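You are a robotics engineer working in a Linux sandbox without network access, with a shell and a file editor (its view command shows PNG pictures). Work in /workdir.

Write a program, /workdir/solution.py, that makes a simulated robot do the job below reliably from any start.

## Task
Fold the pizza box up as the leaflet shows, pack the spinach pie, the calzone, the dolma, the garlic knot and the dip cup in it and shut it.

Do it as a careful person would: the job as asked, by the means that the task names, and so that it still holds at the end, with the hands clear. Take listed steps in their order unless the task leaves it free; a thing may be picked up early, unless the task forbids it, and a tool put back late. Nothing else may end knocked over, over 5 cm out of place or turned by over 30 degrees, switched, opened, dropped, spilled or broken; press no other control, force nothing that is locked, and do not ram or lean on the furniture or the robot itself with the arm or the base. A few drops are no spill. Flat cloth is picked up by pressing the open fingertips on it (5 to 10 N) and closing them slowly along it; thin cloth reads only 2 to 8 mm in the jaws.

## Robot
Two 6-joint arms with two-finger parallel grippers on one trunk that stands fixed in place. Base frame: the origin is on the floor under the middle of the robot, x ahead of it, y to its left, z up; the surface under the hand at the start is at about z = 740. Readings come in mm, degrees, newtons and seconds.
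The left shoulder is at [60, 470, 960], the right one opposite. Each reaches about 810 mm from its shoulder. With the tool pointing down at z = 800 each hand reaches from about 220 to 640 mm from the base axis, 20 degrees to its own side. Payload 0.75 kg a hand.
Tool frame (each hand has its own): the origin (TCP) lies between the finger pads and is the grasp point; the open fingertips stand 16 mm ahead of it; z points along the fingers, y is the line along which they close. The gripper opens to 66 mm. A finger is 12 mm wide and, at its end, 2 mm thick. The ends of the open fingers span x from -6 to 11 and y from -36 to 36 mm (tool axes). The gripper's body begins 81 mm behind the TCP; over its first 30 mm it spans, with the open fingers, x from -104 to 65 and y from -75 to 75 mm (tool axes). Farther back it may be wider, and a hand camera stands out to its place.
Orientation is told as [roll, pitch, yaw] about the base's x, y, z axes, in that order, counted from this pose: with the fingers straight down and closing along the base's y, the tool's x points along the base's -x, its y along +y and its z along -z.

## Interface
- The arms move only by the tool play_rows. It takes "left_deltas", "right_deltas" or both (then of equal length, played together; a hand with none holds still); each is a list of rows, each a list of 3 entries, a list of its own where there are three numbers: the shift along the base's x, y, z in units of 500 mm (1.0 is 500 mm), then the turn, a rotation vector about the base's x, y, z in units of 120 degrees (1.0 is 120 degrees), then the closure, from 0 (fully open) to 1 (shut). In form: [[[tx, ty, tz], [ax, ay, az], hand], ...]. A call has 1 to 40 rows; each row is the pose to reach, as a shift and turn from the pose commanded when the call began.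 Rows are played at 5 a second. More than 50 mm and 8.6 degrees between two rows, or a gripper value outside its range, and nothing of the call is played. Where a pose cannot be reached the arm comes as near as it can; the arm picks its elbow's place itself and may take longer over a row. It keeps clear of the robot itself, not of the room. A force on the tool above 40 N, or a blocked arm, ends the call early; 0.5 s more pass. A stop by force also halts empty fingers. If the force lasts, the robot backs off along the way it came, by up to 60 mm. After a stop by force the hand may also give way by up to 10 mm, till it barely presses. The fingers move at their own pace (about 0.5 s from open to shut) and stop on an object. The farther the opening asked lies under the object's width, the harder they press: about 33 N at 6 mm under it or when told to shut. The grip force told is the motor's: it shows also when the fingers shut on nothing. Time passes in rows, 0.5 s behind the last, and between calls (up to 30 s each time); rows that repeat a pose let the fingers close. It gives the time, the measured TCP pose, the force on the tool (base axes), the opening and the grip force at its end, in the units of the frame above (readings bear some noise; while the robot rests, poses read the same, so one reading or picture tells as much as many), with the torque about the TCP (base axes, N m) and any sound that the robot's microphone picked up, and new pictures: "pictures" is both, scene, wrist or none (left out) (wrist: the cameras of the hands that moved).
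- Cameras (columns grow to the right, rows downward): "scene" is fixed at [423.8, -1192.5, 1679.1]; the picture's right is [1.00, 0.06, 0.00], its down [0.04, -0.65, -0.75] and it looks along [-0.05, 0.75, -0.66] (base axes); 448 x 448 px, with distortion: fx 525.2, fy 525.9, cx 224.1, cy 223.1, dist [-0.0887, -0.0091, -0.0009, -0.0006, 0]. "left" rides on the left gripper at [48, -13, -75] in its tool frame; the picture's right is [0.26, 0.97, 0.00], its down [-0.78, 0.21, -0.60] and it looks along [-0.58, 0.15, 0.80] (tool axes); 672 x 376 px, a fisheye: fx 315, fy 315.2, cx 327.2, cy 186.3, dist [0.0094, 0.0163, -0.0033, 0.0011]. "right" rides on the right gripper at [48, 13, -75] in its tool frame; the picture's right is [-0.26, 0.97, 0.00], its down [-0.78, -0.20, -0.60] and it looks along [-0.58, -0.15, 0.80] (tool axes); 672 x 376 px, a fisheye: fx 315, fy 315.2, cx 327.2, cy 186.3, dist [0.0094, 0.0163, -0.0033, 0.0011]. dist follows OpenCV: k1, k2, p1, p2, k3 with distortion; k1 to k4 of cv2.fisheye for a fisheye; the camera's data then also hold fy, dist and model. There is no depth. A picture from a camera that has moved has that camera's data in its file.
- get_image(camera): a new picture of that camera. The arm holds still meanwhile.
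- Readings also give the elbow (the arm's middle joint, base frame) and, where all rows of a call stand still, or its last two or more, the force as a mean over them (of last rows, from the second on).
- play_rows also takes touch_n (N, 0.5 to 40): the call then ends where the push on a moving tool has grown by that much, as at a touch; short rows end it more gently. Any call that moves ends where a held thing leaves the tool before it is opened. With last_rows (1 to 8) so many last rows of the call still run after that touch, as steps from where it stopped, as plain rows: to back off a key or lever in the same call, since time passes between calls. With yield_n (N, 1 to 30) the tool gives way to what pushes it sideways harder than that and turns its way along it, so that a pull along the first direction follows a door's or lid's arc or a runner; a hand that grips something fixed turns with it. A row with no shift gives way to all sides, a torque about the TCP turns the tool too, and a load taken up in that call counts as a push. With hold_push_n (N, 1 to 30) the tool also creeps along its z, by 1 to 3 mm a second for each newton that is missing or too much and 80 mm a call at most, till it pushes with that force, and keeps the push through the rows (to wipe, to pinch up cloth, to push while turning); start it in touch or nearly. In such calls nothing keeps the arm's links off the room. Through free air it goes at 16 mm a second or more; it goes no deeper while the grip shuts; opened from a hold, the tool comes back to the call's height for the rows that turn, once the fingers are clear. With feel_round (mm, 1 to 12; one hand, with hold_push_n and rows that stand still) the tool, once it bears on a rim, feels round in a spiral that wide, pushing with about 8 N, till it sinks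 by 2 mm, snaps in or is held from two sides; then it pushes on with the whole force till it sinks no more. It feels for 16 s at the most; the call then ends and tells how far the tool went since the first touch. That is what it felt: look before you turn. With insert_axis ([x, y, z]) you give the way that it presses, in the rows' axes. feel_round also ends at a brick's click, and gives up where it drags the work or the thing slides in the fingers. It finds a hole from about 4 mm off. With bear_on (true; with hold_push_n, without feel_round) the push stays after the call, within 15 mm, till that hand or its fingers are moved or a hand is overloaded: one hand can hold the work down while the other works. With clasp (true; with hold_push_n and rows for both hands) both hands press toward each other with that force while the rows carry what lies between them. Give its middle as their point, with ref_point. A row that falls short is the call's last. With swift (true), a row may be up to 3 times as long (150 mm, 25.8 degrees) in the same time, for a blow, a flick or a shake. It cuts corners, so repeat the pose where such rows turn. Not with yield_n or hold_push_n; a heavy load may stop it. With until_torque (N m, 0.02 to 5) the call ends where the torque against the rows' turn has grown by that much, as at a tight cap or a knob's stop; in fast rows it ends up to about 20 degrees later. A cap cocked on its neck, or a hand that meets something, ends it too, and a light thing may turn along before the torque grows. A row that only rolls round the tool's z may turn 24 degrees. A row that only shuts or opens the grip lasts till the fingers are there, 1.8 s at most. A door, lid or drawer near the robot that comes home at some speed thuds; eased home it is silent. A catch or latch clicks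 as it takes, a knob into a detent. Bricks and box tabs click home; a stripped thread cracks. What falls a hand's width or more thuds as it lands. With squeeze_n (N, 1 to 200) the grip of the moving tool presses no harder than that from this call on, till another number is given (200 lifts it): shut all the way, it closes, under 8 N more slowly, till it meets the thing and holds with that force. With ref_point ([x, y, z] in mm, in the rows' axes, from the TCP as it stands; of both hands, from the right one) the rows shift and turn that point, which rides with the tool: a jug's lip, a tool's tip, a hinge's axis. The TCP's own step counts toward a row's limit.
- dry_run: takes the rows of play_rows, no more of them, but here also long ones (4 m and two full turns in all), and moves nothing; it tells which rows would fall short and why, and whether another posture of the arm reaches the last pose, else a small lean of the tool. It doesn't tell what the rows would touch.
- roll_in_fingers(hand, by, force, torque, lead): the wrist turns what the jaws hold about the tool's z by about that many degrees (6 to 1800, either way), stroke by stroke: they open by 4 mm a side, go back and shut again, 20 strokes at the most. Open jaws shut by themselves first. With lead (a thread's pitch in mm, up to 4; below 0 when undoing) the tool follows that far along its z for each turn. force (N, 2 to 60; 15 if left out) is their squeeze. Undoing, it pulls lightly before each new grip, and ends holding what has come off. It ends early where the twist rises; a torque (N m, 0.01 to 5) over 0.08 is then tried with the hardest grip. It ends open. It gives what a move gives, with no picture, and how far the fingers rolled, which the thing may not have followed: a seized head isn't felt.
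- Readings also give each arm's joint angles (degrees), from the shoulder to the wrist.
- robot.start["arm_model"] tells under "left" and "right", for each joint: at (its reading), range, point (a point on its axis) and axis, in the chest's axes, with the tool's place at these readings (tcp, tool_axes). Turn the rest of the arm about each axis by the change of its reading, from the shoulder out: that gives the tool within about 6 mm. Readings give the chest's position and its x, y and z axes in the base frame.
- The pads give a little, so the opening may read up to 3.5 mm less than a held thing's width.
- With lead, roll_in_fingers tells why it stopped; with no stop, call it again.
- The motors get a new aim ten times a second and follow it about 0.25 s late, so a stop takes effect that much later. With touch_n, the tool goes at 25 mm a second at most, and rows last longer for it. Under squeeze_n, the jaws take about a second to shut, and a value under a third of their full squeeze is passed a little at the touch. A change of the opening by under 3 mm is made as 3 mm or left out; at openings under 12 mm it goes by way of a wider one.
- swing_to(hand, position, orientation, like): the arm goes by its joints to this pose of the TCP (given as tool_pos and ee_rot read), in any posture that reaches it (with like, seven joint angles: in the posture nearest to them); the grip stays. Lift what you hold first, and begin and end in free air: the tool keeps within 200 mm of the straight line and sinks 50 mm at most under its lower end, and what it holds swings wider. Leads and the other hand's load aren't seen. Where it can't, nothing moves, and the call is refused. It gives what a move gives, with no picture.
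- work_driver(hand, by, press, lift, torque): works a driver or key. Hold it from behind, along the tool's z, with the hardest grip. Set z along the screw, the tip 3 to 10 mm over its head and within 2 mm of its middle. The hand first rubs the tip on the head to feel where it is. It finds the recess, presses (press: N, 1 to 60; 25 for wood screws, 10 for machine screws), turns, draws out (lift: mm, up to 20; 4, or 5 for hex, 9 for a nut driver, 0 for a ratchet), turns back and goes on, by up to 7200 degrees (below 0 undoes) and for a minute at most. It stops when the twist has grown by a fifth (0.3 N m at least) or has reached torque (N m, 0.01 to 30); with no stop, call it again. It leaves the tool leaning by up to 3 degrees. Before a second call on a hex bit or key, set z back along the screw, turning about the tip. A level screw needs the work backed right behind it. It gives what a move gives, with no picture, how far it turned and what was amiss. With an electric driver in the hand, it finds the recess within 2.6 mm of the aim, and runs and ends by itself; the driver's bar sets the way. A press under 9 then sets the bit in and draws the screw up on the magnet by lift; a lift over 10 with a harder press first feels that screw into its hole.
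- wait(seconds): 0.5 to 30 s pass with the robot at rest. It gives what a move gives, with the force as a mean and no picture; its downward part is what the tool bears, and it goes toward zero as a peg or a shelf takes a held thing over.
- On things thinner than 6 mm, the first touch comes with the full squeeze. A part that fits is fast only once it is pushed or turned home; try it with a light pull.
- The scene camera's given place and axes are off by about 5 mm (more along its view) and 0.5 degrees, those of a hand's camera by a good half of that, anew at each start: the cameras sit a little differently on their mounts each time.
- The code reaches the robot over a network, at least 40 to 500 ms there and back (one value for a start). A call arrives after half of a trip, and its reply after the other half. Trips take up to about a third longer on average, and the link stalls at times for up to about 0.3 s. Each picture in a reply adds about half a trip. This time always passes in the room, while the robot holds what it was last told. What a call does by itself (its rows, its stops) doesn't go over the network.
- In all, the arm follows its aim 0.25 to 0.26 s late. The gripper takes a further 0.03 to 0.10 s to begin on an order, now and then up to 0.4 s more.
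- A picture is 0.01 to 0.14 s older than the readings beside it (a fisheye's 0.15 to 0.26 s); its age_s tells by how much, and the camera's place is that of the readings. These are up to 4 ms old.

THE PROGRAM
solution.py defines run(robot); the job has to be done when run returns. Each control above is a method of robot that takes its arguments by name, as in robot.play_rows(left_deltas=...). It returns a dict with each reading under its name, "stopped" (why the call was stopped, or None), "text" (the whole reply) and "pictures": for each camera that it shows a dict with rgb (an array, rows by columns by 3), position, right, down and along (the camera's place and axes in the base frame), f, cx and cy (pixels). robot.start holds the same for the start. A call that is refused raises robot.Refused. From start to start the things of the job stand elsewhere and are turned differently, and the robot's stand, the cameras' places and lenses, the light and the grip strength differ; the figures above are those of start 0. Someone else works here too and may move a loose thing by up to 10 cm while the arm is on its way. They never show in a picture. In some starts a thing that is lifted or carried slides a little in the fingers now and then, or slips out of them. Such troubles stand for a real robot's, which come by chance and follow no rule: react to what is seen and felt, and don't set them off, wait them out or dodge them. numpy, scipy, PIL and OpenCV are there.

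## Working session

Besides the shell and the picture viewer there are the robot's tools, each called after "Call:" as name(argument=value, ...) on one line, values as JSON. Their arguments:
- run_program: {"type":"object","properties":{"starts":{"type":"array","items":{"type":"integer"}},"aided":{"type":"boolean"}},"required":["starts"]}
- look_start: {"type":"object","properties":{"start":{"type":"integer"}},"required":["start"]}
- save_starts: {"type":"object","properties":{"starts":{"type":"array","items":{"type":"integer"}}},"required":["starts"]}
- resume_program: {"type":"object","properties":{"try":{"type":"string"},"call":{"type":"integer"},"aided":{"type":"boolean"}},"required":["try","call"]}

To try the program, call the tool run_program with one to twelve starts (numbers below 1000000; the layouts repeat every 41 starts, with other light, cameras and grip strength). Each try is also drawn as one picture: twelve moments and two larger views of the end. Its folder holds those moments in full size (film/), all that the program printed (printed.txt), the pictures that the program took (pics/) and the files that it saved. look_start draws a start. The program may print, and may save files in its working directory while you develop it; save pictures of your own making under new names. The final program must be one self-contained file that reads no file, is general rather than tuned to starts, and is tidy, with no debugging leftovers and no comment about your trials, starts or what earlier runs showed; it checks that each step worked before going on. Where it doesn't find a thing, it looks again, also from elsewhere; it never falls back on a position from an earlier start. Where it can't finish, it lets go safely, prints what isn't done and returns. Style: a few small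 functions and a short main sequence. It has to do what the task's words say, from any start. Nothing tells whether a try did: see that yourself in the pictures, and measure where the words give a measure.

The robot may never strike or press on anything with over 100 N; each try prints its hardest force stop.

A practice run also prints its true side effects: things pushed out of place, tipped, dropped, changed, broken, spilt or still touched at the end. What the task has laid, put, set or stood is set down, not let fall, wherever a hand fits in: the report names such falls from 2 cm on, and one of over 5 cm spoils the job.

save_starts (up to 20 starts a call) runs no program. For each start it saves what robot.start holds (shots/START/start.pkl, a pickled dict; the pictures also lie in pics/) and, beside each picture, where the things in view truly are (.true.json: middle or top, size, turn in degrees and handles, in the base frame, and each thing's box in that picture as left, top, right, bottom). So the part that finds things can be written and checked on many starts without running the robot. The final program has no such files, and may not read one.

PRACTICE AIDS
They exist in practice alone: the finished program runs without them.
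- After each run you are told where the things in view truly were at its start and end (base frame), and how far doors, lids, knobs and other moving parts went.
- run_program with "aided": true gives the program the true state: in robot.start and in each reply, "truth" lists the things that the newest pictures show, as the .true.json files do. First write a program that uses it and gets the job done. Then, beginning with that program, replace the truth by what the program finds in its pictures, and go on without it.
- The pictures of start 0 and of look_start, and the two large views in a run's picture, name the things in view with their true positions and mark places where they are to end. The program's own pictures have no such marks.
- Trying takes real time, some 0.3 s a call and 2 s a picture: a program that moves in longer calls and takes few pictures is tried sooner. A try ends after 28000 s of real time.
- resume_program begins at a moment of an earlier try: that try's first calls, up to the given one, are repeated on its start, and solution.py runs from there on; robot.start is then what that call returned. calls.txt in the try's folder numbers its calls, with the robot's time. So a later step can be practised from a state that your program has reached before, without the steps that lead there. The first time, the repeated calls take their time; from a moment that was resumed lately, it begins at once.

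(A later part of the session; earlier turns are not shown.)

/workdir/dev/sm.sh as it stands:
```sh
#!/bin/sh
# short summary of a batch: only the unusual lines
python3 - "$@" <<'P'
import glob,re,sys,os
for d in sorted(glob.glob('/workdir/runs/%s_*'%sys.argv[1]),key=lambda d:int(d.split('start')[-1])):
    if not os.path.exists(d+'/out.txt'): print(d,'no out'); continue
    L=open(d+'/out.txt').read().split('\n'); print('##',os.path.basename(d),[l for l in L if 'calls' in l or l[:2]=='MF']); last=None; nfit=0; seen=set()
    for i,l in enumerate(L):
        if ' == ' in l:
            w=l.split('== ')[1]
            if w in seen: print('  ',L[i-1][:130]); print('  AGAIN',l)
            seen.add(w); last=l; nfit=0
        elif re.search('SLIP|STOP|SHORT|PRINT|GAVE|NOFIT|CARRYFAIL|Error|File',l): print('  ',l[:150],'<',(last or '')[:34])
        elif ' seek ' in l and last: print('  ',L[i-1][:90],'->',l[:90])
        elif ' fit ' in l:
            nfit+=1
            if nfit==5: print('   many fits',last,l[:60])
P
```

Call:
run_program(starts=[4102,4106,4121,4101,4103,4105,4109,4111,4113,4115,4117,4119], aided=true)

```text
start 4102: the program ran to its end; ended at 1700 s after 528 calls; force stops 0; side effects: none; picture: runs/107_start4102/film.png
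truly, at the start (base frame, mm): pizza box middle [424.0, -93.0, 741.0], turned 10.0 degrees; spinach pie middle [465.0, 349.0, 751.0], turned 19.0 degrees; pizza box inside top [424.0, -91.0, 743.0], turned 10.0 degrees; calzone middle [365.0, 438.0, 751.0], turned -133.0 degrees; dolma middle [399.0, -416.0, 750.0], turned 166.0 degrees; garlic knot middle [533.0, -367.0, 751.0], turned -11.0 degrees; dip cup middle [581.0, 284.0, 752.0], turned 60.0 degrees; pizza box lid middle [383.0, 141.0, 741.0], turned to 0.0 degrees (shut 90.0, open 0.0); pizza box lid flap middle [364.0, 251.0, 741.0], turned to 0.0 degrees (shut 90.0, open 0.0); pizza box left lid wing middle [278.0, 126.0, 741.0], turned to 0.0 degrees (shut 90.0, open 0.0); pizza box right lid wing middle [487.0, 163.0, 741.0], turned to 0.0 degrees (shut 90.0, open 0.0); pizza box back wall middle [403.0, 27.0, 741.0], turned to -0.0 degrees (shut 90.0, open 0.0); pizza box left side middle [310.0, -113.0, 741.0], turned to 0.0 degrees (shut 90.0, open 0.0); pizza box left back ear middle [289.0, 6.0, 741.0], turned to 0.0 degrees (shut 90.0, open 0.0); pizza box right back ear middle [518.0, 46.0, 741.0], turned to 0.0 degrees (shut 90.0, open 0.0); pizza box left front ear middle [331.0, -233.0, 741.0], turned to -0.0 degrees (shut 90.0, open 0.0)
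truly, at the end (base frame, mm): pizza box wall top middle [389.0, -114.0, 791.0], turned to 90.2 degrees (shut 90.0, open 0.0); pizza box front wall middle [389.0, -118.0, 766.0], turned to 89.4 degrees (shut 90.0, open 0.0); pizza box inner wall middle [390.0, -111.0, 766.0], turned to 88.9 degrees (shut 90.0, open 0.0); pizza box back wall middle [400.0, 76.0, 766.0], turned to 87.6 degrees (shut 90.0, open 0.0)
truly, parts that move: pizza box lid turns from 90 (shut) to 0 (open) degrees: 0 at the start, -3 to 94.4 on the way, 94.4 at the end; pizza box lid flap turns from 90 (shut) to 0 (open) degrees: 0 at the start, 0 to 122.6 on the way, 85.3 at the end; pizza box left lid wing turns from 90 (shut) to 0 (open) degrees: 0 at the start, 0 to 158.5 on the way, 94.1 at the end; pizza box right lid wing turns from 90 (shut) to 0 (open) degrees: 0 at the start, 0 to 160.8 on the way, 95.3 at the end; pizza box back wall turns from 90 (shut) to 0 (open) degrees: -0 at the start, -3.4 to 90.7 on the way, 87.6 at the end; pizza box left side turns from 90 (shut) to 0 (open) degrees: 0 at the start, 0 to 158.1 on the way, 89.9 at the end; pizza box left back ear turns from 90 (shut) to 0 (open) degrees: 0 at the start, -69.7 to 157.9 on the way, 90 at the end; pizza box right back ear turns from 90 (shut) to 0 (open) degrees: 0 at the start, -74.4 to 157.8 on the way, 89.9 at the end

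start 4106: the program ran to its end; ended at 1641 s after 515 calls; force stops 0; side effects: none; picture: runs/107_start4106/film.png
truly, at the start (base frame, mm): pizza box middle [360.0, 45.0, 741.0], turned -5.0 degrees; spinach pie middle [592.0, 396.0, 751.0], turned -105.0 degrees; pizza box inside top [360.0, 47.0, 743.0], turned -5.0 degrees; calzone middle [573.0, 222.0, 751.0], turned -27.0 degrees; dolma middle [286.0, -213.0, 750.0], turned 4.0 degrees; garlic knot middle [409.0, -244.0, 751.0], turned 5.0 degrees; dip cup middle [233.0, 489.0, 752.0], turned 110.0 degrees; pizza box wall top middle [348.0, -103.0, 741.0], turned to -0.0 degrees (shut 90.0, open 0.0); pizza box front wall middle [350.0, -75.0, 741.0], turned to -0.0 degrees (shut 90.0, open 0.0); pizza box inner wall middle [346.0, -131.0, 741.0], turned to 0.0 degrees (shut 90.0, open 0.0); pizza box left front ear middle [235.0, -67.0, 741.0], turned to -0.0 degrees (shut 90.0, open 0.0); pizza box right front ear middle [466.0, -86.0, 741.0], turned to -0.0 degrees (shut 90.0, open 0.0); pizza box lid middle [379.0, 282.0, 741.0], turned to 0.0 degrees (shut 90.0, open 0.0); pizza box left lid wing middle [274.0, 294.0, 741.0], turned to 0.0 degrees (shut 90.0, open 0.0); pizza box left side middle [244.0, 55.0, 741.0], turned to 0.0 degrees (shut 90.0, open 0.0); pizza box lid flap middle [388.0, 393.0, 741.0], turned to 0.0 degrees (shut 90.0, open 0.0)
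truly, at the end (base frame, mm): pizza box inside top [396.0, -21.0, 743.0], turned -3.0 degrees; pizza box wall top middle [391.0, -116.0, 791.0], turned to 90.3 degrees (shut 90.0, open 0.0); pizza box front wall middle [391.0, -119.0, 766.0], turned to 89.4 degrees (shut 90.0, open 0.0); pizza box inner wall middle [391.0, -112.0, 766.0], turned to 88.9 degrees (shut 90.0, open 0.0); pizza box back wall middle [401.0, 75.0, 766.0], turned to 87.7 degrees (shut 90.0, open 0.0)
truly, parts that move: pizza box wall top turns from 90 (shut) to 0 (open) degrees: -0 at the start, -0.1 to 97.2 on the way, 90.3 at the end; pizza box front wall turns from 90 (shut) to 0 (open) degrees: -0 at the start, -0 to 90.5 on the way, 89.4 at the end; pizza box inner wall turns from 90 (shut) to 0 (open) degrees: 0 at the start, -0.1 to 109 on the way, 88.9 at the end; pizza box left front ear turns from 90 (shut) to 0 (open) degrees: -0 at the start, -65.4 to 147.9 on the way, 89.6 at the end; pizza box right front ear turns from 90 (shut) to 0 (open) degrees: -0 at the start, -73.8 to 149.2 on the way, 89.6 at the end; pizza box lid turns from 90 (shut) to 0 (open) degrees: 0 at the start, -1.8 to 94.3 on the way, 94.3 at the end; pizza box left lid wing turns from 90 (shut) to 0 (open) degrees: 0 at the start, 0 to 161.5 on the way, 96.1 at the end; pizza box left side turns from 90 (shut) to 0 (open) degrees: 0 at the start, 0 to 156.7 on the way, 89.9 at the end

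start 4121: the program ran to its end; ended at 1680 s after 531 calls; force stops 0; side effects: none; picture: runs/107_start4121/film.png
truly, at the start (base frame, mm): pizza box middle [402.0, -59.0, 741.0], turned 12.0 degrees; spinach pie middle [604.0, 326.0, 751.0], turned 136.0 degrees; pizza box inside top [401.0, -57.0, 743.0], turned 12.0 degrees; calzone middle [451.0, 350.0, 751.0], turned -53.0 degrees; dolma middle [287.0, -296.0, 750.0], turned 47.0 degrees; garlic knot middle [240.0, -199.0, 751.0], turned 44.0 degrees; dip cup middle [331.0, 458.0, 752.0], turned -72.0 degrees; pizza box lid flap middle [327.0, 281.0, 741.0], turned to 0.0 degrees (shut 90.0, open 0.0); pizza box lid middle [351.0, 173.0, 741.0], turned to 0.0 degrees (shut 90.0, open 0.0); pizza box right lid wing middle [454.0, 199.0, 741.0], turned to 0.0 degrees (shut 90.0, open 0.0); pizza box left lid wing middle [246.0, 153.0, 741.0], turned to 0.0 degrees (shut 90.0, open 0.0); pizza box back wall middle [376.0, 59.0, 741.0], turned to -0.0 degrees (shut 90.0, open 0.0); pizza box left back ear middle [262.0, 34.0, 741.0], turned to 0.0 degrees (shut 90.0, open 0.0); pizza box left side middle [288.0, -84.0, 741.0], turned to 0.0 degrees (shut 90.0, open 0.0); pizza box left front ear middle [314.0, -204.0, 741.0], turned to -0.0 degrees (shut 90.0, open 0.0); pizza box front wall middle [428.0, -178.0, 741.0], turned to -0.0 degrees (shut 90.0, open 0.0)
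truly, at the end (base frame, mm): pizza box inside top [399.0, -27.0, 743.0], turned -3.0 degrees; pizza box wall top middle [394.0, -122.0, 791.0], turned to 90.0 degrees (shut 90.0, open 0.0); pizza box front wall middle [393.0, -125.0, 766.0], turned to 89.4 degrees (shut 90.0, open 0.0); pizza box inner wall middle [394.0, -118.0, 766.0], turned to 89.2 degrees (shut 90.0, open 0.0); pizza box back wall middle [405.0, 69.0, 766.0], turned to 87.9 degrees (shut 90.0, open 0.0)
truly, parts that move: pizza box lid flap turns from 90 (shut) to 0 (open) degrees: 0 at the start, 0 to 120.4 on the way, 85.6 at the end; pizza box lid turns from 90 (shut) to 0 (open) degrees: 0 at the start, -1.5 to 94.3 on the way, 94.2 at the end; pizza box right lid wing turns from 90 (shut) to 0 (open) degrees: 0 at the start, 0 to 164 on the way, 97.4 at the end; pizza box left lid wing turns from 90 (shut) to 0 (open) degrees: 0 at the start, 0 to 160.9 on the way, 95.7 at the end; pizza box back wall turns from 90 (shut) to 0 (open) degrees: -0 at the start, -3.8 to 90.7 on the way, 87.9 at the end; pizza box left back ear turns from 90 (shut) to 0 (open) degrees: 0 at the start, -68 to 158.6 on the way, 90 at the end; pizza box left side turns from 90 (shut) to 0 (open) degrees: 0 at the start, 0 to 157.5 on the way, 89.9 at the end; pizza box left front ear turns from 90 (shut) to 0 (open) degrees: -0 at the start, -68.1 to 147.8 on the way, 89.6 at the end

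start 4101: the program ran to its end; ended at 1583 s after 553 calls; force stops 1, the hardest at 40 N; side effects: none; picture: runs/107_start4101/film.png
truly, at the start (base frame, mm): pizza box middle [312.0, 33.0, 741.0], turned 162.0 degrees; spinach pie middle [380.0, 446.0, 751.0], turned -88.0 degrees; pizza box inside top [312.0, 31.0, 743.0], turned 162.0 degrees; calzone middle [462.0, 265.0, 751.0], turned -83.0 degrees; dolma middle [359.0, -425.0, 750.0], turned -80.0 degrees; garlic knot middle [297.0, -418.0, 751.0], turned 87.0 degrees; dip cup middle [581.0, 339.0, 752.0], turned 62.0 degrees; pizza box left back ear middle [385.0, -118.0, 741.0], turned to 0.0 degrees (shut 90.0, open 0.0); pizza box back wall middle [275.0, -82.0, 741.0], turned to -0.0 degrees (shut 90.0, open 0.0); pizza box inner wall middle [367.0, 201.0, 741.0], turned to 0.0 degrees (shut 90.0, open 0.0); pizza box wall top middle [359.0, 175.0, 741.0], turned to -0.0 degrees (shut 90.0, open 0.0); pizza box front wall middle [350.0, 148.0, 741.0], turned to -0.0 degrees (shut 90.0, open 0.0); pizza box left lid wing middle [339.0, -229.0, 741.0], turned to 0.0 degrees (shut 90.0, open 0.0); pizza box lid middle [239.0, -193.0, 741.0], turned to -0.0 degrees (shut 90.0, open 0.0); pizza box right front ear middle [240.0, 185.0, 741.0], turned to -0.0 degrees (shut 90.0, open 0.0); pizza box left side middle [423.0, -3.0, 741.0], turned to 0.0 degrees (shut 90.0, open 0.0)
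truly, at the end (base frame, mm): pizza box middle [391.0, 35.0, 741.0], turned -177.0 degrees; pizza box inside top [392.0, 33.0, 743.0], turned -177.0 degrees; pizza box wall top middle [387.0, 128.0, 790.0], turned to 91.9 degrees (shut 90.0, open 0.0); pizza box front wall middle [387.0, 131.0, 766.0], turned to 89.4 degrees (shut 90.0, open 0.0); pizza box inner wall middle [387.0, 124.0, 766.0], turned to 87.2 degrees (shut 90.0, open 0.0); pizza box lid flap middle [388.0, 120.0, 764.0], turned to 85.3 degrees (shut 90.0, open 0.0); pizza box back wall middle [396.0, -63.0, 766.0], turned to 87.6 degrees (shut 90.0, open 0.0); pizza box lid middle [392.0, 28.0, 787.0], turned to 94.5 degrees (shut 90.0, open 0.0)
truly, parts that move: pizza box left back ear turns from 90 (shut) to 0 (open) degrees: 0 at the start, -75.4 to 156.5 on the way, 89.4 at the end; pizza box back wall turns from 90 (shut) to 0 (open) degrees: -0 at the start, -3.3 to 90.7 on the way, 87.6 at the end; pizza box inner wall turns from 90 (shut) to 0 (open) degrees: 0 at the start, 0 to 108.9 on the way, 87.2 at the end; pizza box wall top turns from 90 (shut) to 0 (open) degrees: -0 at the start, -0 to 97.8 on the way, 91.9 at the end; pizza box front wall turns from 90 (shut) to 0 (open) degrees: -0 at the start, -0 to 90.5 on the way, 89.4 at the end; pizza box left lid wing turns from 90 (shut) to 0 (open) degrees: 0 at the start, 0 to 163.4 on the way, 96.8 at the end; pizza box lid turns from 90 (shut) to 0 (open) degrees: -0 at the start, -2.5 to 94.5 on the way, 94.5 at the end; pizza box right front ear turns from 90 (shut) to 0 (open) degrees: -0 at the start, -62.4 to 147.1 on the way, 89.6 at the end

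start 4103: the program ran to its end; ended at 1544 s after 548 calls; force stops 0; side effects: none; picture: runs/107_start4103/film.png
truly, at the start (base frame, mm): pizza box middle [338.0, 74.0, 741.0], turned 153.0 degrees; spinach pie middle [271.0, 463.0, 751.0], turned 150.0 degrees; pizza box inside top [337.0, 72.0, 743.0], turned 153.0 degrees; calzone middle [409.0, 364.0, 751.0], turned -114.0 degrees; dolma middle [362.0, -304.0, 750.0], turned 98.0 degrees; garlic knot middle [426.0, -322.0, 751.0], turned -26.0 degrees; dip cup middle [232.0, 301.0, 752.0], turned 157.0 degrees; pizza box left back ear middle [385.0, -87.0, 741.0], turned to 0.0 degrees (shut 90.0, open 0.0); pizza box back wall middle [282.0, -34.0, 741.0], turned to -0.0 degrees (shut 90.0, open 0.0); pizza box left lid wing middle [321.0, -189.0, 741.0], turned to 0.0 degrees (shut 90.0, open 0.0); pizza box inner wall middle [420.0, 230.0, 741.0], turned to 0.0 degrees (shut 90.0, open 0.0); pizza box lid middle [229.0, -137.0, 741.0], turned to 0.0 degrees (shut 90.0, open 0.0); pizza box wall top middle [407.0, 206.0, 741.0], turned to -0.0 degrees (shut 90.0, open 0.0); pizza box left side middle [441.0, 20.0, 741.0], turned to 0.0 degrees (shut 90.0, open 0.0); pizza box front wall middle [394.0, 181.0, 741.0], turned to -0.0 degrees (shut 90.0, open 0.0); pizza box right front ear middle [292.0, 236.0, 741.0], turned to -0.0 degrees (shut 90.0, open 0.0)
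truly, at the end (base frame, mm): pizza box middle [397.0, 27.0, 741.0], turned -178.0 degrees; pizza box inside top [397.0, 25.0, 743.0], turned -178.0 degrees; pizza box wall top middle [393.0, 120.0, 791.0], turned to 89.3 degrees (shut 90.0, open 0.0); pizza box front wall middle [393.0, 123.0, 766.0], turned to 89.4 degrees (shut 90.0, open 0.0); pizza box lid flap middle [394.0, 112.0, 764.0], turned to 85.9 degrees (shut 90.0, open 0.0); pizza box back wall middle [401.0, -71.0, 766.0], turned to 88.0 degrees (shut 90.0, open 0.0)
truly, parts that move: pizza box left back ear turns from 90 (shut) to 0 (open) degrees: 0 at the start, -75.3 to 156.8 on the way, 89.6 at the end; pizza box back wall turns from 90 (shut) to 0 (open) degrees: -0 at the start, -4.2 to 90.7 on the way, 88 at the end; pizza box left lid wing turns from 90 (shut) to 0 (open) degrees: 0 at the start, 0 to 163.9 on the way, 97.6 at the end; pizza box inner wall turns from 90 (shut) to 0 (open) degrees: 0 at the start, -0.1 to 110.7 on the way, 89.9 at the end; pizza box lid turns from 90 (shut) to 0 (open) degrees: 0 at the start, -1.3 to 94.2 on the way, 94 at the end; pizza box wall top turns from 90 (shut) to 0 (open) degrees: -0 at the start, -0 to 97.2 on the way, 89.3 at the end; pizza box left side turns from 90 (shut) to 0 (open) degrees: 0 at the start, 0 to 159.8 on the way, 90.1 at the end; pizza box front wall turns from 90 (shut) to 0 (open) degrees: -0 at the start, -0 to 90.6 on the way, 89.4 at the end

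start 4105: the program ran to its end; ended at 1552 s after 530 calls; force stops 0; side effects: none; picture: runs/107_start4105/film.png
truly, at the start (base frame, mm): pizza box middle [358.0, 68.0, 741.0], turned 157.0 degrees; spinach pie middle [270.0, 420.0, 751.0], turned 45.0 degrees; pizza box inside top [357.0, 66.0, 743.0], turned 157.0 degrees; calzone middle [542.0, 302.0, 751.0], turned -42.0 degrees; dolma middle [322.0, -383.0, 750.0], turned 168.0 degrees; garlic knot middle [539.0, -295.0, 751.0], turned -55.0 degrees; dip cup middle [629.0, 451.0, 752.0], turned -160.0 degrees; pizza box back wall middle [310.0, -44.0, 741.0], turned to -0.0 degrees (shut 90.0, open 0.0); pizza box inner wall middle [428.0, 230.0, 741.0], turned to 0.0 degrees (shut 90.0, open 0.0); pizza box right back ear middle [203.0, 3.0, 741.0], turned to 0.0 degrees (shut 90.0, open 0.0); pizza box wall top middle [417.0, 205.0, 741.0], turned to -0.0 degrees (shut 90.0, open 0.0); pizza box lid middle [264.0, -150.0, 741.0], turned to 0.0 degrees (shut 90.0, open 0.0); pizza box right lid wing middle [165.0, -111.0, 741.0], turned to 0.0 degrees (shut 90.0, open 0.0); pizza box left back ear middle [416.0, -89.0, 741.0], turned to 0.0 degrees (shut 90.0, open 0.0); pizza box front wall middle [406.0, 179.0, 741.0], turned to -0.0 degrees (shut 90.0, open 0.0); pizza box right side middle [251.0, 114.0, 741.0], turned to 0.0 degrees (shut 90.0, open 0.0)
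truly, at the end (base frame, mm): pizza box middle [394.0, 28.0, 741.0], turned -177.0 degrees; pizza box wall top middle [389.0, 122.0, 791.0], turned to 90.4 degrees (shut 90.0, open 0.0); pizza box front wall middle [389.0, 125.0, 766.0], turned to 89.4 degrees (shut 90.0, open 0.0); pizza box inner wall middle [389.0, 118.0, 766.0], turned to 88.8 degrees (shut 90.0, open 0.0); pizza box lid flap middle [390.0, 114.0, 764.0], turned to 85.9 degrees (shut 90.0, open 0.0); pizza box back wall middle [399.0, -69.0, 766.0], turned to 88.0 degrees (shut 90.0, open 0.0)
truly, parts that move: pizza box back wall turns from 90 (shut) to 0 (open) degrees: -0 at the start, -3.4 to 90.7 on the way, 88 at the end; pizza box inner wall turns from 90 (shut) to 0 (open) degrees: 0 at the start, 0 to 108.1 on the way, 88.8 at the end; pizza box right back ear turns from 90 (shut) to 0 (open) degrees: 0 at the start, -56.3 to 158.5 on the way, 90 at the end; pizza box wall top turns from 90 (shut) to 0 (open) degrees: -0 at the start, -0 to 97.7 on the way, 90.4 at the end; pizza box lid turns from 90 (shut) to 0 (open) degrees: 0 at the start, -1.6 to 93.9 on the way, 93.9 at the end; pizza box right lid wing turns from 90 (shut) to 0 (open) degrees: 0 at the start, 0 to 161.6 on the way, 96 at the end; pizza box left back ear turns from 90 (shut) to 0 (open) degrees: 0 at the start, -75.8 to 157.4 on the way, 90 at the end; pizza box front wall turns from 90 (shut) to 0 (open) degrees: -0 at the start, -0 to 90.5 on the way, 89.4 at the end

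start 4109: the program ran to its end; ended at 1562 s after 543 calls; force stops 0; side effects: none; picture: runs/107_start4109/film.png
truly, at the start (base frame, mm): pizza box middle [370.0, 154.0, 741.0], turned -160.0 degrees; spinach pie middle [532.0, 426.0, 751.0], turned -175.0 degrees; pizza box inside top [371.0, 153.0, 743.0], turned -160.0 degrees; calzone middle [293.0, 472.0, 751.0], turned -37.0 degrees; dolma middle [290.0, -325.0, 750.0], turned -36.0 degrees; garlic knot middle [323.0, -224.0, 751.0], turned -120.0 degrees; dip cup middle [679.0, 319.0, 752.0], turned -134.0 degrees; pizza box right back ear middle [303.0, 1.0, 741.0], turned to 0.0 degrees (shut 90.0, open 0.0); pizza box right lid wing middle [354.0, -108.0, 741.0], turned to 0.0 degrees (shut 90.0, open 0.0); pizza box right side middle [261.0, 114.0, 741.0], turned to 0.0 degrees (shut 90.0, open 0.0); pizza box back wall middle [412.0, 41.0, 741.0], turned to -0.0 degrees (shut 90.0, open 0.0); pizza box inner wall middle [308.0, 320.0, 741.0], turned to 0.0 degrees (shut 90.0, open 0.0); pizza box wall top middle [318.0, 294.0, 741.0], turned to -0.0 degrees (shut 90.0, open 0.0); pizza box front wall middle [328.0, 268.0, 741.0], turned to -0.0 degrees (shut 90.0, open 0.0); pizza box lid middle [453.0, -68.0, 741.0], turned to 0.0 degrees (shut 90.0, open 0.0); pizza box left front ear middle [436.0, 310.0, 741.0], turned to -0.0 degrees (shut 90.0, open 0.0)
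truly, at the end (base frame, mm): pizza box middle [405.0, 24.0, 741.0], turned -177.0 degrees; pizza box wall top middle [400.0, 118.0, 791.0], turned to 89.8 degrees (shut 90.0, open 0.0); pizza box front wall middle [399.0, 121.0, 766.0], turned to 89.4 degrees (shut 90.0, open 0.0); pizza box inner wall middle [400.0, 114.0, 766.0], turned to 89.4 degrees (shut 90.0, open 0.0); pizza box lid flap middle [400.0, 109.0, 764.0], turned to 85.7 degrees (shut 90.0, open 0.0); pizza box back wall middle [410.0, -73.0, 766.0], turned to 88.0 degrees (shut 90.0, open 0.0)
truly, parts that move: pizza box right back ear turns from 90 (shut) to 0 (open) degrees: 0 at the start, -62.9 to 158.4 on the way, 90 at the end; pizza box right lid wing turns from 90 (shut) to 0 (open) degrees: 0 at the start, 0 to 160.7 on the way, 95.5 at the end; pizza box right side turns from 90 (shut) to 0 (open) degrees: 0 at the start, 0 to 155.9 on the way, 89.8 at the end; pizza box back wall turns from 90 (shut) to 0 (open) degrees: -0 at the start, -2.5 to 90.7 on the way, 88 at the end; pizza box inner wall turns from 90 (shut) to 0 (open) degrees: 0 at the start, 0 to 108.5 on the way, 89.4 at the end; pizza box wall top turns from 90 (shut) to 0 (open) degrees: -0 at the start, -0 to 97.6 on the way, 89.8 at the end; pizza box front wall turns from 90 (shut) to 0 (open) degrees: -0 at the start, -0 to 90.5 on the way, 89.4 at the end; pizza box lid turns from 90 (shut) to 0 (open) degrees: 0 at the start, -1.8 to 94.1 on the way, 94.1 at the end

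start 4111: the program ran to its end; ended at 1662 s after 552 calls; force stops 0; side effects: none; picture: runs/107_start4111/film.png
truly, at the start (base frame, mm): pizza box middle [434.0, 74.0, 741.0], turned -161.0 degrees; spinach pie middle [351.0, 392.0, 751.0], turned -57.0 degrees; pizza box inside top [434.0, 72.0, 743.0], turned -161.0 degrees; calzone middle [315.0, 310.0, 751.0], turned 176.0 degrees; dolma middle [665.0, -366.0, 750.0], turned -13.0 degrees; garlic knot middle [357.0, -465.0, 751.0], turned -100.0 degrees; dip cup middle [610.0, 393.0, 752.0], turned 83.0 degrees; pizza box inner wall middle [377.0, 241.0, 741.0], turned to 0.0 degrees (shut 90.0, open 0.0); pizza box wall top middle [386.0, 215.0, 741.0], turned to -0.0 degrees (shut 90.0, open 0.0); pizza box left front ear middle [504.0, 227.0, 741.0], turned to -0.0 degrees (shut 90.0, open 0.0); pizza box front wall middle [395.0, 189.0, 741.0], turned to -0.0 degrees (shut 90.0, open 0.0); pizza box right back ear middle [363.0, -78.0, 741.0], turned to 0.0 degrees (shut 90.0, open 0.0); pizza box right front ear middle [285.0, 152.0, 741.0], turned to -0.0 degrees (shut 90.0, open 0.0); pizza box right side middle [324.0, 36.0, 741.0], turned to 0.0 degrees (shut 90.0, open 0.0); pizza box left side middle [544.0, 111.0, 741.0], turned to 0.0 degrees (shut 90.0, open 0.0); pizza box right lid wing middle [410.0, -188.0, 741.0], turned to 0.0 degrees (shut 90.0, open 0.0)
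truly, at the end (base frame, mm): pizza box middle [400.0, 26.0, 741.0], turned -177.0 degrees; pizza box wall top middle [396.0, 119.0, 791.0], turned to 89.2 degrees (shut 90.0, open 0.0); pizza box front wall middle [396.0, 122.0, 766.0], turned to 89.4 degrees (shut 90.0, open 0.0); pizza box inner wall middle [396.0, 115.0, 766.0], turned to 90.0 degrees (shut 90.0, open 0.0); pizza box lid flap middle [396.0, 111.0, 766.0], turned to 86.1 degrees (shut 90.0, open 0.0); pizza box back wall middle [405.0, -72.0, 766.0], turned to 87.5 degrees (shut 90.0, open 0.0)
truly, parts that move: pizza box inner wall turns from 90 (shut) to 0 (open) degrees: 0 at the start, -0.2 to 109.8 on the way, 90 at the end; pizza box wall top turns from 90 (shut) to 0 (open) degrees: -0 at the start, -0.1 to 93.8 on the way, 89.2 at the end; pizza box left front ear turns from 90 (shut) to 0 (open) degrees: -0 at the start, -74.3 to 147 on the way, 89.6 at the end; pizza box front wall turns from 90 (shut) to 0 (open) degrees: -0 at the start, -0 to 90.6 on the way, 89.4 at the end; pizza box right back ear turns from 90 (shut) to 0 (open) degrees: 0 at the start, -64.1 to 158.2 on the way, 89.6 at the end; pizza box right front ear turns from 90 (shut) to 0 (open) degrees: -0 at the start, -64.2 to 147.2 on the way, 89.6 at the end; pizza box right side turns from 90 (shut) to 0 (open) degrees: 0 at the start, 0 to 156.3 on the way, 90 at the end; pizza box left side turns from 90 (shut) to 0 (open) degrees: 0 at the start, 0 to 159.5 on the way, 90.3 at the end

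start 4113: the program ran to its end; ended at 1480 s after 528 calls; force stops 0; side effects: none; picture: runs/107_start4113/film.png
truly, at the start (base frame, mm): pizza box middle [450.0, 120.0, 741.0], turned 159.0 degrees; spinach pie middle [388.0, 413.0, 751.0], turned -156.0 degrees; pizza box inside top [449.0, 118.0, 743.0], turned 159.0 degrees; calzone middle [539.0, 420.0, 751.0], turned 38.0 degrees; dolma middle [263.0, -266.0, 750.0], turned 171.0 degrees; garlic knot middle [386.0, -412.0, 751.0], turned 159.0 degrees; dip cup middle [417.0, 506.0, 752.0], turned -161.0 degrees; pizza box right front ear middle [385.0, 275.0, 741.0], turned to -0.0 degrees (shut 90.0, open 0.0); pizza box lid middle [367.0, -103.0, 741.0], turned to 0.0 degrees (shut 90.0, open 0.0); pizza box back wall middle [407.0, 6.0, 741.0], turned to -0.0 degrees (shut 90.0, open 0.0); pizza box right lid wing middle [266.0, -68.0, 741.0], turned to 0.0 degrees (shut 90.0, open 0.0); pizza box right back ear middle [299.0, 47.0, 741.0], turned to 0.0 degrees (shut 90.0, open 0.0); pizza box right side middle [341.0, 160.0, 741.0], turned to 0.0 degrees (shut 90.0, open 0.0); pizza box wall top middle [503.0, 259.0, 741.0], turned to -0.0 degrees (shut 90.0, open 0.0); pizza box inner wall middle [512.0, 285.0, 741.0], turned to 0.0 degrees (shut 90.0, open 0.0); pizza box front wall middle [493.0, 233.0, 741.0], turned to -0.0 degrees (shut 90.0, open 0.0)
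truly, at the end (base frame, mm): pizza box middle [395.0, 24.0, 741.0], turned -177.0 degrees; pizza box wall top middle [391.0, 118.0, 791.0], turned to 90.2 degrees (shut 90.0, open 0.0); pizza box front wall middle [390.0, 121.0, 766.0], turned to 89.4 degrees (shut 90.0, open 0.0); pizza box lid flap middle [391.0, 110.0, 764.0], turned to 86.0 degrees (shut 90.0, open 0.0); pizza box back wall middle [401.0, -73.0, 766.0], turned to 88.2 degrees (shut 90.0, open 0.0)
truly, parts that move: pizza box right front ear turns from 90 (shut) to 0 (open) degrees: -0 at the start, -65.7 to 147.4 on the way, 89.6 at the end; pizza box lid turns from 90 (shut) to 0 (open) degrees: 0 at the start, -1.5 to 93.8 on the way, 93.8 at the end; pizza box back wall turns from 90 (shut) to 0 (open) degrees: -0 at the start, -3.5 to 90.7 on the way, 88.2 at the end; pizza box right lid wing turns from 90 (shut) to 0 (open) degrees: 0 at the start, 0 to 160.9 on the way, 95.7 at the end; pizza box right back ear turns from 90 (shut) to 0 (open) degrees: 0 at the start, -65.6 to 157.9 on the way, 90 at the end; pizza box right side turns from 90 (shut) to 0 (open) degrees: 0 at the start, 0 to 156.8 on the way, 89.9 at the end; pizza box wall top turns from 90 (shut) to 0 (open) degrees: -0 at the start, -0 to 97.7 on the way, 90.2 at the end; pizza box inner wall turns from 90 (shut) to 0 (open) degrees: 0 at the start, 0 to 109.5 on the way, 89 at the end

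start 4115: the program ran to its end; ended at 1585 s after 585 calls; force stops 0; side effects: none; picture: runs/107_start4115/film.png
truly, at the start (base frame, mm): pizza box middle [378.0, -35.0, 741.0], turned -148.0 degrees; spinach pie middle [311.0, 402.0, 751.0], turned 125.0 degrees; pizza box inside top [379.0, -36.0, 743.0], turned -148.0 degrees; calzone middle [338.0, 260.0, 751.0], turned -15.0 degrees; dolma middle [351.0, -422.0, 750.0], turned -127.0 degrees; garlic knot middle [265.0, -296.0, 751.0], turned 60.0 degrees; dip cup middle [417.0, 359.0, 752.0], turned -119.0 degrees; pizza box left front ear middle [413.0, 130.0, 741.0], turned to -0.0 degrees (shut 90.0, open 0.0); pizza box right side middle [279.0, -96.0, 741.0], turned to 0.0 degrees (shut 90.0, open 0.0); pizza box inner wall middle [285.0, 116.0, 741.0], turned to 0.0 degrees (shut 90.0, open 0.0); pizza box wall top middle [300.0, 92.0, 741.0], turned to -0.0 degrees (shut 90.0, open 0.0); pizza box front wall middle [314.0, 69.0, 741.0], turned to -0.0 degrees (shut 90.0, open 0.0); pizza box right front ear middle [215.0, 9.0, 741.0], turned to -0.0 degrees (shut 90.0, open 0.0); pizza box right back ear middle [342.0, -198.0, 741.0], turned to 0.0 degrees (shut 90.0, open 0.0); pizza box back wall middle [442.0, -138.0, 741.0], turned to -0.0 degrees (shut 90.0, open 0.0); pizza box left side middle [477.0, 26.0, 741.0], turned to 0.0 degrees (shut 90.0, open 0.0)
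truly, at the end (base frame, mm): pizza box middle [405.0, 26.0, 741.0], turned -179.0 degrees; pizza box inside top [405.0, 25.0, 743.0], turned -179.0 degrees; pizza box wall top middle [403.0, 120.0, 791.0], turned to 89.3 degrees (shut 90.0, open 0.0); pizza box front wall middle [403.0, 123.0, 766.0], turned to 89.4 degrees (shut 90.0, open 0.0); pizza box inner wall middle [403.0, 116.0, 766.0], turned to 89.9 degrees (shut 90.0, open 0.0); pizza box lid flap middle [403.0, 112.0, 764.0], turned to 85.6 degrees (shut 90.0, open 0.0); pizza box back wall middle [408.0, -71.0, 766.0], turned to 87.9 degrees (shut 90.0, open 0.0)
truly, parts that move: pizza box left front ear turns from 90 (shut) to 0 (open) degrees: -0 at the start, -73.3 to 147.9 on the way, 89.6 at the end; pizza box right side turns from 90 (shut) to 0 (open) degrees: 0 at the start, 0 to 156.6 on the way, 89.8 at the end; pizza box inner wall turns from 90 (shut) to 0 (open) degrees: 0 at the start, 0 to 110.7 on the way, 89.9 at the end; pizza box wall top turns from 90 (shut) to 0 (open) degrees: -0 at the start, -0 to 98 on the way, 89.3 at the end; pizza box front wall turns from 90 (shut) to 0 (open) degrees: -0 at the start, -0 to 90.6 on the way, 89.4 at the end; pizza box right front ear turns from 90 (shut) to 0 (open) degrees: -0 at the start, -64.9 to 148 on the way, 89.6 at the end; pizza box right back ear turns from 90 (shut) to 0 (open) degrees: 0 at the start, -64.9 to 158 on the way, 90 at the end; pizza box back wall turns from 90 (shut) to 0 (open) degrees: -0 at the start, -4.7 to 90.7 on the way, 87.9 at the end

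start 4117: the program ran to its end; ended at 1668 s after 557 calls; force stops 0; side effects: none; picture: runs/107_start4117/film.png
truly, at the start (base frame, mm): pizza box middle [401.0, 27.0, 741.0], turned 174.0 degrees; spinach pie middle [291.0, 466.0, 751.0], turned 17.0 degrees; pizza box inside top [401.0, 25.0, 743.0], turned 174.0 degrees; calzone middle [441.0, 393.0, 751.0], turned 115.0 degrees; dolma middle [274.0, -411.0, 750.0], turned 109.0 degrees; garlic knot middle [549.0, -384.0, 751.0], turned 44.0 degrees; dip cup middle [644.0, 393.0, 752.0], turned 50.0 degrees; pizza box back wall middle [388.0, -94.0, 741.0], turned to -0.0 degrees (shut 90.0, open 0.0); pizza box inner wall middle [420.0, 202.0, 741.0], turned to 0.0 degrees (shut 90.0, open 0.0); pizza box right back ear middle [273.0, -81.0, 741.0], turned to 0.0 degrees (shut 90.0, open 0.0); pizza box right front ear middle [299.0, 161.0, 741.0], turned to -0.0 degrees (shut 90.0, open 0.0); pizza box wall top middle [417.0, 175.0, 741.0], turned to -0.0 degrees (shut 90.0, open 0.0); pizza box front wall middle [414.0, 147.0, 741.0], turned to -0.0 degrees (shut 90.0, open 0.0); pizza box lid middle [376.0, -209.0, 741.0], turned to 0.0 degrees (shut 90.0, open 0.0); pizza box right lid wing middle [270.0, -201.0, 741.0], turned to 0.0 degrees (shut 90.0, open 0.0); pizza box right side middle [286.0, 39.0, 741.0], turned to 0.0 degrees (shut 90.0, open 0.0)
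truly, at the end (base frame, mm): pizza box middle [393.0, 27.0, 741.0], turned -177.0 degrees; pizza box inside top [393.0, 25.0, 743.0], turned -177.0 degrees; pizza box wall top middle [389.0, 120.0, 791.0], turned to 90.3 degrees (shut 90.0, open 0.0); pizza box front wall middle [389.0, 124.0, 766.0], turned to 89.4 degrees (shut 90.0, open 0.0); pizza box lid flap middle [389.0, 112.0, 771.0], turned to 87.3 degrees (shut 90.0, open 0.0); pizza box back wall middle [398.0, -71.0, 766.0], turned to 87.4 degrees (shut 90.0, open 0.0)
truly, parts that move: pizza box back wall turns from 90 (shut) to 0 (open) degrees: -0 at the start, -4.1 to 90.7 on the way, 87.4 at the end; pizza box inner wall turns from 90 (shut) to 0 (open) degrees: 0 at the start, -0.1 to 109.6 on the way, 88.8 at the end; pizza box right back ear turns from 90 (shut) to 0 (open) degrees: 0 at the start, -62.2 to 158.5 on the way, 89.8 at the end; pizza box right front ear turns from 90 (shut) to 0 (open) degrees: -0 at the start, -62.2 to 147.5 on the way, 89.6 at the end; pizza box wall top turns from 90 (shut) to 0 (open) degrees: -0 at the start, -0 to 97.9 on the way, 90.3 at the end; pizza box front wall turns from 90 (shut) to 0 (open) degrees: -0 at the start, -0 to 90.6 on the way, 89.4 at the end; pizza box lid turns from 90 (shut) to 0 (open) degrees: 0 at the start, -1.6 to 93.1 on the way, 92.2 at the end; pizza box right lid wing turns from 90 (shut) to 0 (open) degrees: 0 at the start, 0 to 159.9 on the way, 94.8 at the end

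start 4119: the program ran to its end; ended at 1381 s after 485 calls; force stops 0; side effects: none; picture: runs/107_start4119/film.png
truly, at the start (base frame, mm): pizza box middle [448.0, 192.0, 741.0], turned 162.0 degrees; spinach pie middle [290.0, 499.0, 751.0], turned 158.0 degrees; pizza box inside top [447.0, 190.0, 743.0], turned 162.0 degrees; calzone middle [421.0, 555.0, 751.0], turned 53.0 degrees; dolma middle [439.0, -359.0, 750.0], turned 106.0 degrees; garlic knot middle [555.0, -131.0, 751.0], turned -161.0 degrees; dip cup middle [609.0, 531.0, 752.0], turned 105.0 degrees; pizza box right front ear middle [376.0, 344.0, 741.0], turned to -0.0 degrees (shut 90.0, open 0.0); pizza box inner wall middle [503.0, 359.0, 741.0], turned to 0.0 degrees (shut 90.0, open 0.0); pizza box wall top middle [495.0, 333.0, 741.0], turned to -0.0 degrees (shut 90.0, open 0.0); pizza box front wall middle [486.0, 307.0, 741.0], turned to -0.0 degrees (shut 90.0, open 0.0); pizza box right side middle [337.0, 228.0, 741.0], turned to 0.0 degrees (shut 90.0, open 0.0); pizza box left front ear middle [596.0, 271.0, 741.0], turned to -0.0 degrees (shut 90.0, open 0.0)
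truly, at the end (base frame, mm): pizza box middle [405.0, 40.0, 741.0], turned -177.0 degrees; pizza box wall top middle [400.0, 133.0, 791.0], turned to 89.7 degrees (shut 90.0, open 0.0); pizza box front wall middle [400.0, 136.0, 766.0], turned to 89.4 degrees (shut 90.0, open 0.0); pizza box inner wall middle [400.0, 129.0, 766.0], turned to 89.5 degrees (shut 90.0, open 0.0); pizza box lid flap middle [400.0, 125.0, 767.0], turned to 86.3 degrees (shut 90.0, open 0.0); pizza box back wall middle [411.0, -58.0, 766.0], turned to 87.5 degrees (shut 90.0, open 0.0); pizza box lid middle [405.0, 33.0, 789.0], turned to 93.5 degrees (shut 90.0, open 0.0)
truly, parts that move: pizza box right front ear turns from 90 (shut) to 0 (open) degrees: -0 at the start, -68.7 to 148.5 on the way, 89.6 at the end; pizza box inner wall turns from 90 (shut) to 0 (open) degrees: 0 at the start, -0.1 to 109.7 on the way, 89.5 at the end; pizza box wall top turns from 90 (shut) to 0 (open) degrees: -0 at the start, -0.1 to 97.5 on the way, 89.7 at the end; pizza box front wall turns from 90 (shut) to 0 (open) degrees: -0 at the start, -0 to 90.6 on the way, 89.4 at the end; pizza box right side turns from 90 (shut) to 0 (open) degrees: 0 at the start, 0 to 157.7 on the way, 90.8 at the end; pizza box left front ear turns from 90 (shut) to 0 (open) degrees: -0 at the start, -76 to 148.5 on the way, 89.6 at the end; pizza box right back ear turns from 90 (shut) to 0 (open) degrees: 0 at the start, -68.6 to 157.8 on the way, 89.5 at the end; pizza box left side turns from 90 (shut) to 0 (open) degrees: 0 at the start, 0 to 160 on the way, 90.4 at the end
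```

```bash
cd /workdir; cp final_104.py solution.py; sh dev/sm.sh 107 | grep -v "many fits\|left the tool.*roll the"
```

```text
## 107_start4101 ['MF 70 0.0 0.001 0.001 0.001', '553 calls 923 s real']
   324 STOP stopped in row 20 (left hand): the force on the tool passed its limit at 40 N (the readings are from after the < 307 == fold the flap up
   PRINT fold the flap up: stopped in row 20 (left hand): the force on the tool passed its limit at 40 N (the readings are from after the stop); the comm < 307 == fold the flap up
   407 STOP stopped in row 7 (right hand): the held thing left the tool; the commanded pose is now the measured one < 370 == pack the dolma
   408 CARRYFAIL dolma r cost 10 [437 -8 269.] w 31.9 < 370 == pack the dolma
   413 anchor right [2 0 1.] -> 432 seek ('dolm', 366, -424, 100)
   435 fit 636 0.000 [394 37 -1.] [ 5.1 -0.4 -0 ] iw=90/86 flap=140/62 nfe=85/90
  AGAIN 435 == pack the dolma
## 107_start4102 ['MF 65 0.0 0.0 0.0 0.0', '528 calls 926 s real']
## 107_start4103 ['MF 69 0.0 0.0 0.0 0.0', '548 calls 929 s real']
   459 see spina [293 442 55.] 0.23 d=28 [-33 62.]  -> 479 seek ('spin', 326, 378, 150)
## 107_start4105 ['MF 71 0.0 0.0 0.0 0.0', '530 calls 917 s real']
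   133 SLIP [31 8 7.] < 123 == fold the near side up
## 107_start4106 ['MF 63 0.0 0.0 0.0 0.0', '515 calls 922 s real']
## 107_start4109 ['MF 75 0.0 0.0 0.0 0.0', '543 calls 910 s real']
## 107_start4111 ['MF 69 0.0 0.0 0.0 0.0', '552 calls 962 s real']
   384 see dolma [ 668 -363 40.] 0.00 d=4 [ 29 -77.]  -> 404 seek ('dolm', 638, -278, 165)
   486 fit 747 0.000 [396 28 -1.] [-2.1 5 -0.3] fw=94/89
  AGAIN 486 == pack the calzone
## 107_start4113 ['MF 71 0.0 0.0 0.0 0.0', '528 calls 860 s real']
## 107_start4115 ['MF 76 0.0 0.0 0.0 0.0', '585 calls 960 s real']
   32 see dip c [414 358 0.] 0.00 d=0 [88 -5.]  -> 45 seek ('dip ', 324, 362, 0)
   99 NOFIT 56 0.099 [400 135 0.] [ 10 32.6 -13.8] < 17 == bring the blank within reach
   161 SLIP [33 13 7.] < 151 == fold the near side up
   310 fit 532 0.001 [360 148 2.] [-1.4 -1.1 0.3] fw=89/90 wt=99/79 iw=89/100
  AGAIN 310 == roll the front wall in
   419 SLIP [ 40 -17 10.] < 394 == fold the near wing up
   431 SLIP [23 -8 4.] < 394 == fold the near wing up
## 107_start4117 ['MF 63 0.0 0.0 0.0 0.0', '557 calls 969 s real']
   425 STOP stopped in row 8 (left hand): the held thing left the tool; the commanded pose is now the measured one < 418 == pack the calzone
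   426 CARRYFAIL calzo l cost 1 [359 64 -0.] w 48.9 < 418 == pack the calzone
   431 anchor right [ 0 -0 0.] -> 450 seek ('calz', 398, 468, 90)
   453 fit 584 0.000 [394 27 -0.] [ 2.1 -2.2 -0.3] nfe=85/90
  AGAIN 453 == pack the calzone
   461 STOP stopped in row 23 (left hand): the held thing left the tool; the commanded pose is now the measured one < 453 == pack the calzone
   462 CARRYFAIL calzo l cost 1 [359 64 -0.] w 48.9 < 453 == pack the calzone
   468 anchor right [-0 -0 0.] -> 487 seek ('calz', 404, 182, 160)
   490 fit 552 0.000 [394 27 -0.] [ 2.2 -2.1 -0.2] nfe=85/90
  AGAIN 490 == pack the calzone
## 107_start4119 ['MF 61 0.0 0.0 0.0 0.0', '485 calls 824 s real']
## 107_start4121 ['MF 67 0.0 0.0 0.0 0.0', '531 calls 919 s real']
```

```bash
cd /workdir; tail -22 runs/107_start4117/out.txt | cut -c1-130; echo; sed -n '/pack the calzone/,/pack the dip\|shut/p' runs/107_start4111/out.txt | cut -c1-130 | head -14; echo; sed -n '/== fold the flap/,$p' runs/107_start4101/out.txt | cut -c1-120 | head -40
```

```text
456 see calzo [398 464 90.] 0.90 d=0 [ 2 -4.] 
461 STOP stopped in row 23 (left hand): the held thing left the tool; the commanded pose is now the measured one
462 CARRYFAIL calzo l cost 1 [359 64 -0.] w 48.9
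464 anchor left [ 1 -1 2.]
468 anchor right [-0 -0 0.]
487 seek ('calz', 404, 182, 160)
490 fit 552 0.000 [394 27 -0.] [ 2.2 -2.1 -0.2] nfe=85/90
490 == pack the calzone
492 see calzo [406 179 160.] 0.71 d=3 [ 3 -10.] 109
494 see calzo [410 181 165.] 0.65 d=5 [ 7 -8.] 109
503 carry calzo l cost 61 [400 464 0.] w 49.4
504 see calzo [399 471 0.] 0.73 d=7 [-1 3.] 109
506 see calzo [405 472 0.] 0.70 d=7 [5 4.] 109
507 see calzo [408 472 0.] 0.70 d=2 [8 4.] 109
516 carry calzo l cost 0 [359 64 -0.] w 49.1
517 see calzo [361 74 0.] 0.71 d=10 [6 1.] 109
520 fit 583 0.000 [394 27 -0.] [ 2 -2.3 -0.2] nfe=85/90
520 == shut the lid
555 fit 630 0.000 [396 24 2.] [ 2.3 -2.2 -0.3] bw=89/87 lid=89/92 flap=85/87 fbe=95/90 nfe=85/90 nbe=94/90
DONE
MF 63 0.0 0.0 0.0 0.0
557 calls 969 s real

469 == pack the calzone
471 see calzo [336 498 180.] 0.89 d=2 [-4 4.] 
472 see calzo [338 498 180.] 0.89 d=1 [-2 4.] 
482 carry calzo l cost 14 [361 62 -1.] w 49.2
483 see calzo [353 61 0.] 0.80 d=8 [-7 1.] 
486 fit 747 0.000 [396 28 -1.] [-2.1 5 -0.3] fw=94/89
486 == pack the calzone
488 see calzo [361 63 0.] 0.84 d=8 [1 3.] 
489 see calzo [361 63 0.] 0.82 d=1 [1 3.] 
498 carry calzo l cost 73 [400 464 0.] w 48.9
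499 see calzo [398 466 0.] 0.90 d=3 [-4 5.] 
501 see calzo [398 466 0.] 0.90 d=0 [-4 5.] 
502 see calzo [399 466 0.] 0.89 d=1 [-3 5.] 
511 carry calzo l cost 9 [361 62 -1.] w 49.2

307 == fold the flap up
324 STOP stopped in row 20 (left hand): the force on the tool passed its limit at 40 N (the readings are from after the
PRINT fold the flap up: stopped in row 20 (left hand): the force on the tool passed its limit at 40 N (the readings are 
328 anchor left [ 1 0 -1.]
331 anchor right [-1 0 -1.]
333 fit 611 0.007 [355 163 1.] [ 5.6 -6 -0.2] iw=90/86 flap=140/63 ffe=85/90 nfe=85/90
333 == fold the near wing up
348 fit 598 0.000 [398 143 1.] [ 4.5 -0.9 -0.1] iw=90/86 flap=140/63 nfe=85/90
370 fit 560 0.000 [398 142 1.] [ 4.5 -0.5 0.1] iw=90/86 flap=140/63 nfe=86/90 Nwg=96/97
370 == pack the dolma
385 fit 623 0.005 [407 32 -1.] [ 5.4 -8.5 -0.4] iw=90/86 flap=140/62 ffe=85/90 nfe=85/90
400 fit 626 0.000 [394 37 -1.] [ 5.3 -0.7 -0 ] iw=90/86 flap=140/62 nfe=85/90
402 see dolma [ 364 -424 100.] 0.88 d=2 [5 2.] 
403 see dolma [ 364 -423 100.] 0.88 d=0 [5 2.] 
407 STOP stopped in row 7 (right hand): the held thing left the tool; the commanded pose is now the measured one
408 CARRYFAIL dolma r cost 10 [437 -8 269.] w 31.9
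410 anchor left [ 0 0 -0.]
413 anchor right [2 0 1.]
432 seek ('dolm', 366, -424, 100)
435 fit 636 0.000 [394 37 -1.] [ 5.1 -0.4 -0 ] iw=90/86 flap=140/62 nfe=85/90
435 == pack the dolma
437 see dolma [ 366 -423 100.] 0.88 d=1 [4 2.] 
438 see dolma [ 367 -422 100.] 0.89 d=1 [5 3.] 
448 carry dolma r cost 9 [437 -8 269.] w 31.7
449 see dolma [436 -10 90.] 0.85 d=2 [ 5 -1.] 
452 fit 626 0.000 [393 38 -1.] [ 5 -0 -0.] iw=90/86 flap=140/62 nfe=85/90
452 == pack the dip cup
454 see dip c [468 450 0.] 0.90 d=1 [ 4 -0.] 
455 see dip c [468 450 0.] 0.91 d=1 [ 5 -1.] 
464 carry dip c l cost 0 [346 5 -1.] w 62.6
465 see dip c [348 6 0.] 0.83 d=2 [ 7 -1.] 
468 fit 630 0.000 [394 38 -1.] [ 5.2 0 -0.1] iw=90/86 flap=140/62 nfe=86/90
468 == pack the garlic knot
470 see garli [ 304 -418 0.] 0.83 d=2 [6 0.] 
471 see garli [ 304 -418 0.] 0.82 d=1 [8 0.] 
480 carry garli r cost 10 [399 -4 -1.] w 48.7
481 see garli [399 -5 0.] 0.79 d=0 [5 0.] 
484 fit 620 0.000 [393 38 -1.] [ 4.8 -0.1 0 ] iw=90/86 flap=140/62 nfe=86/90
484 == pack the spinach pie
486 see spina [386 445 270.] 0.90 d=3 [ 6 -1.] 
```

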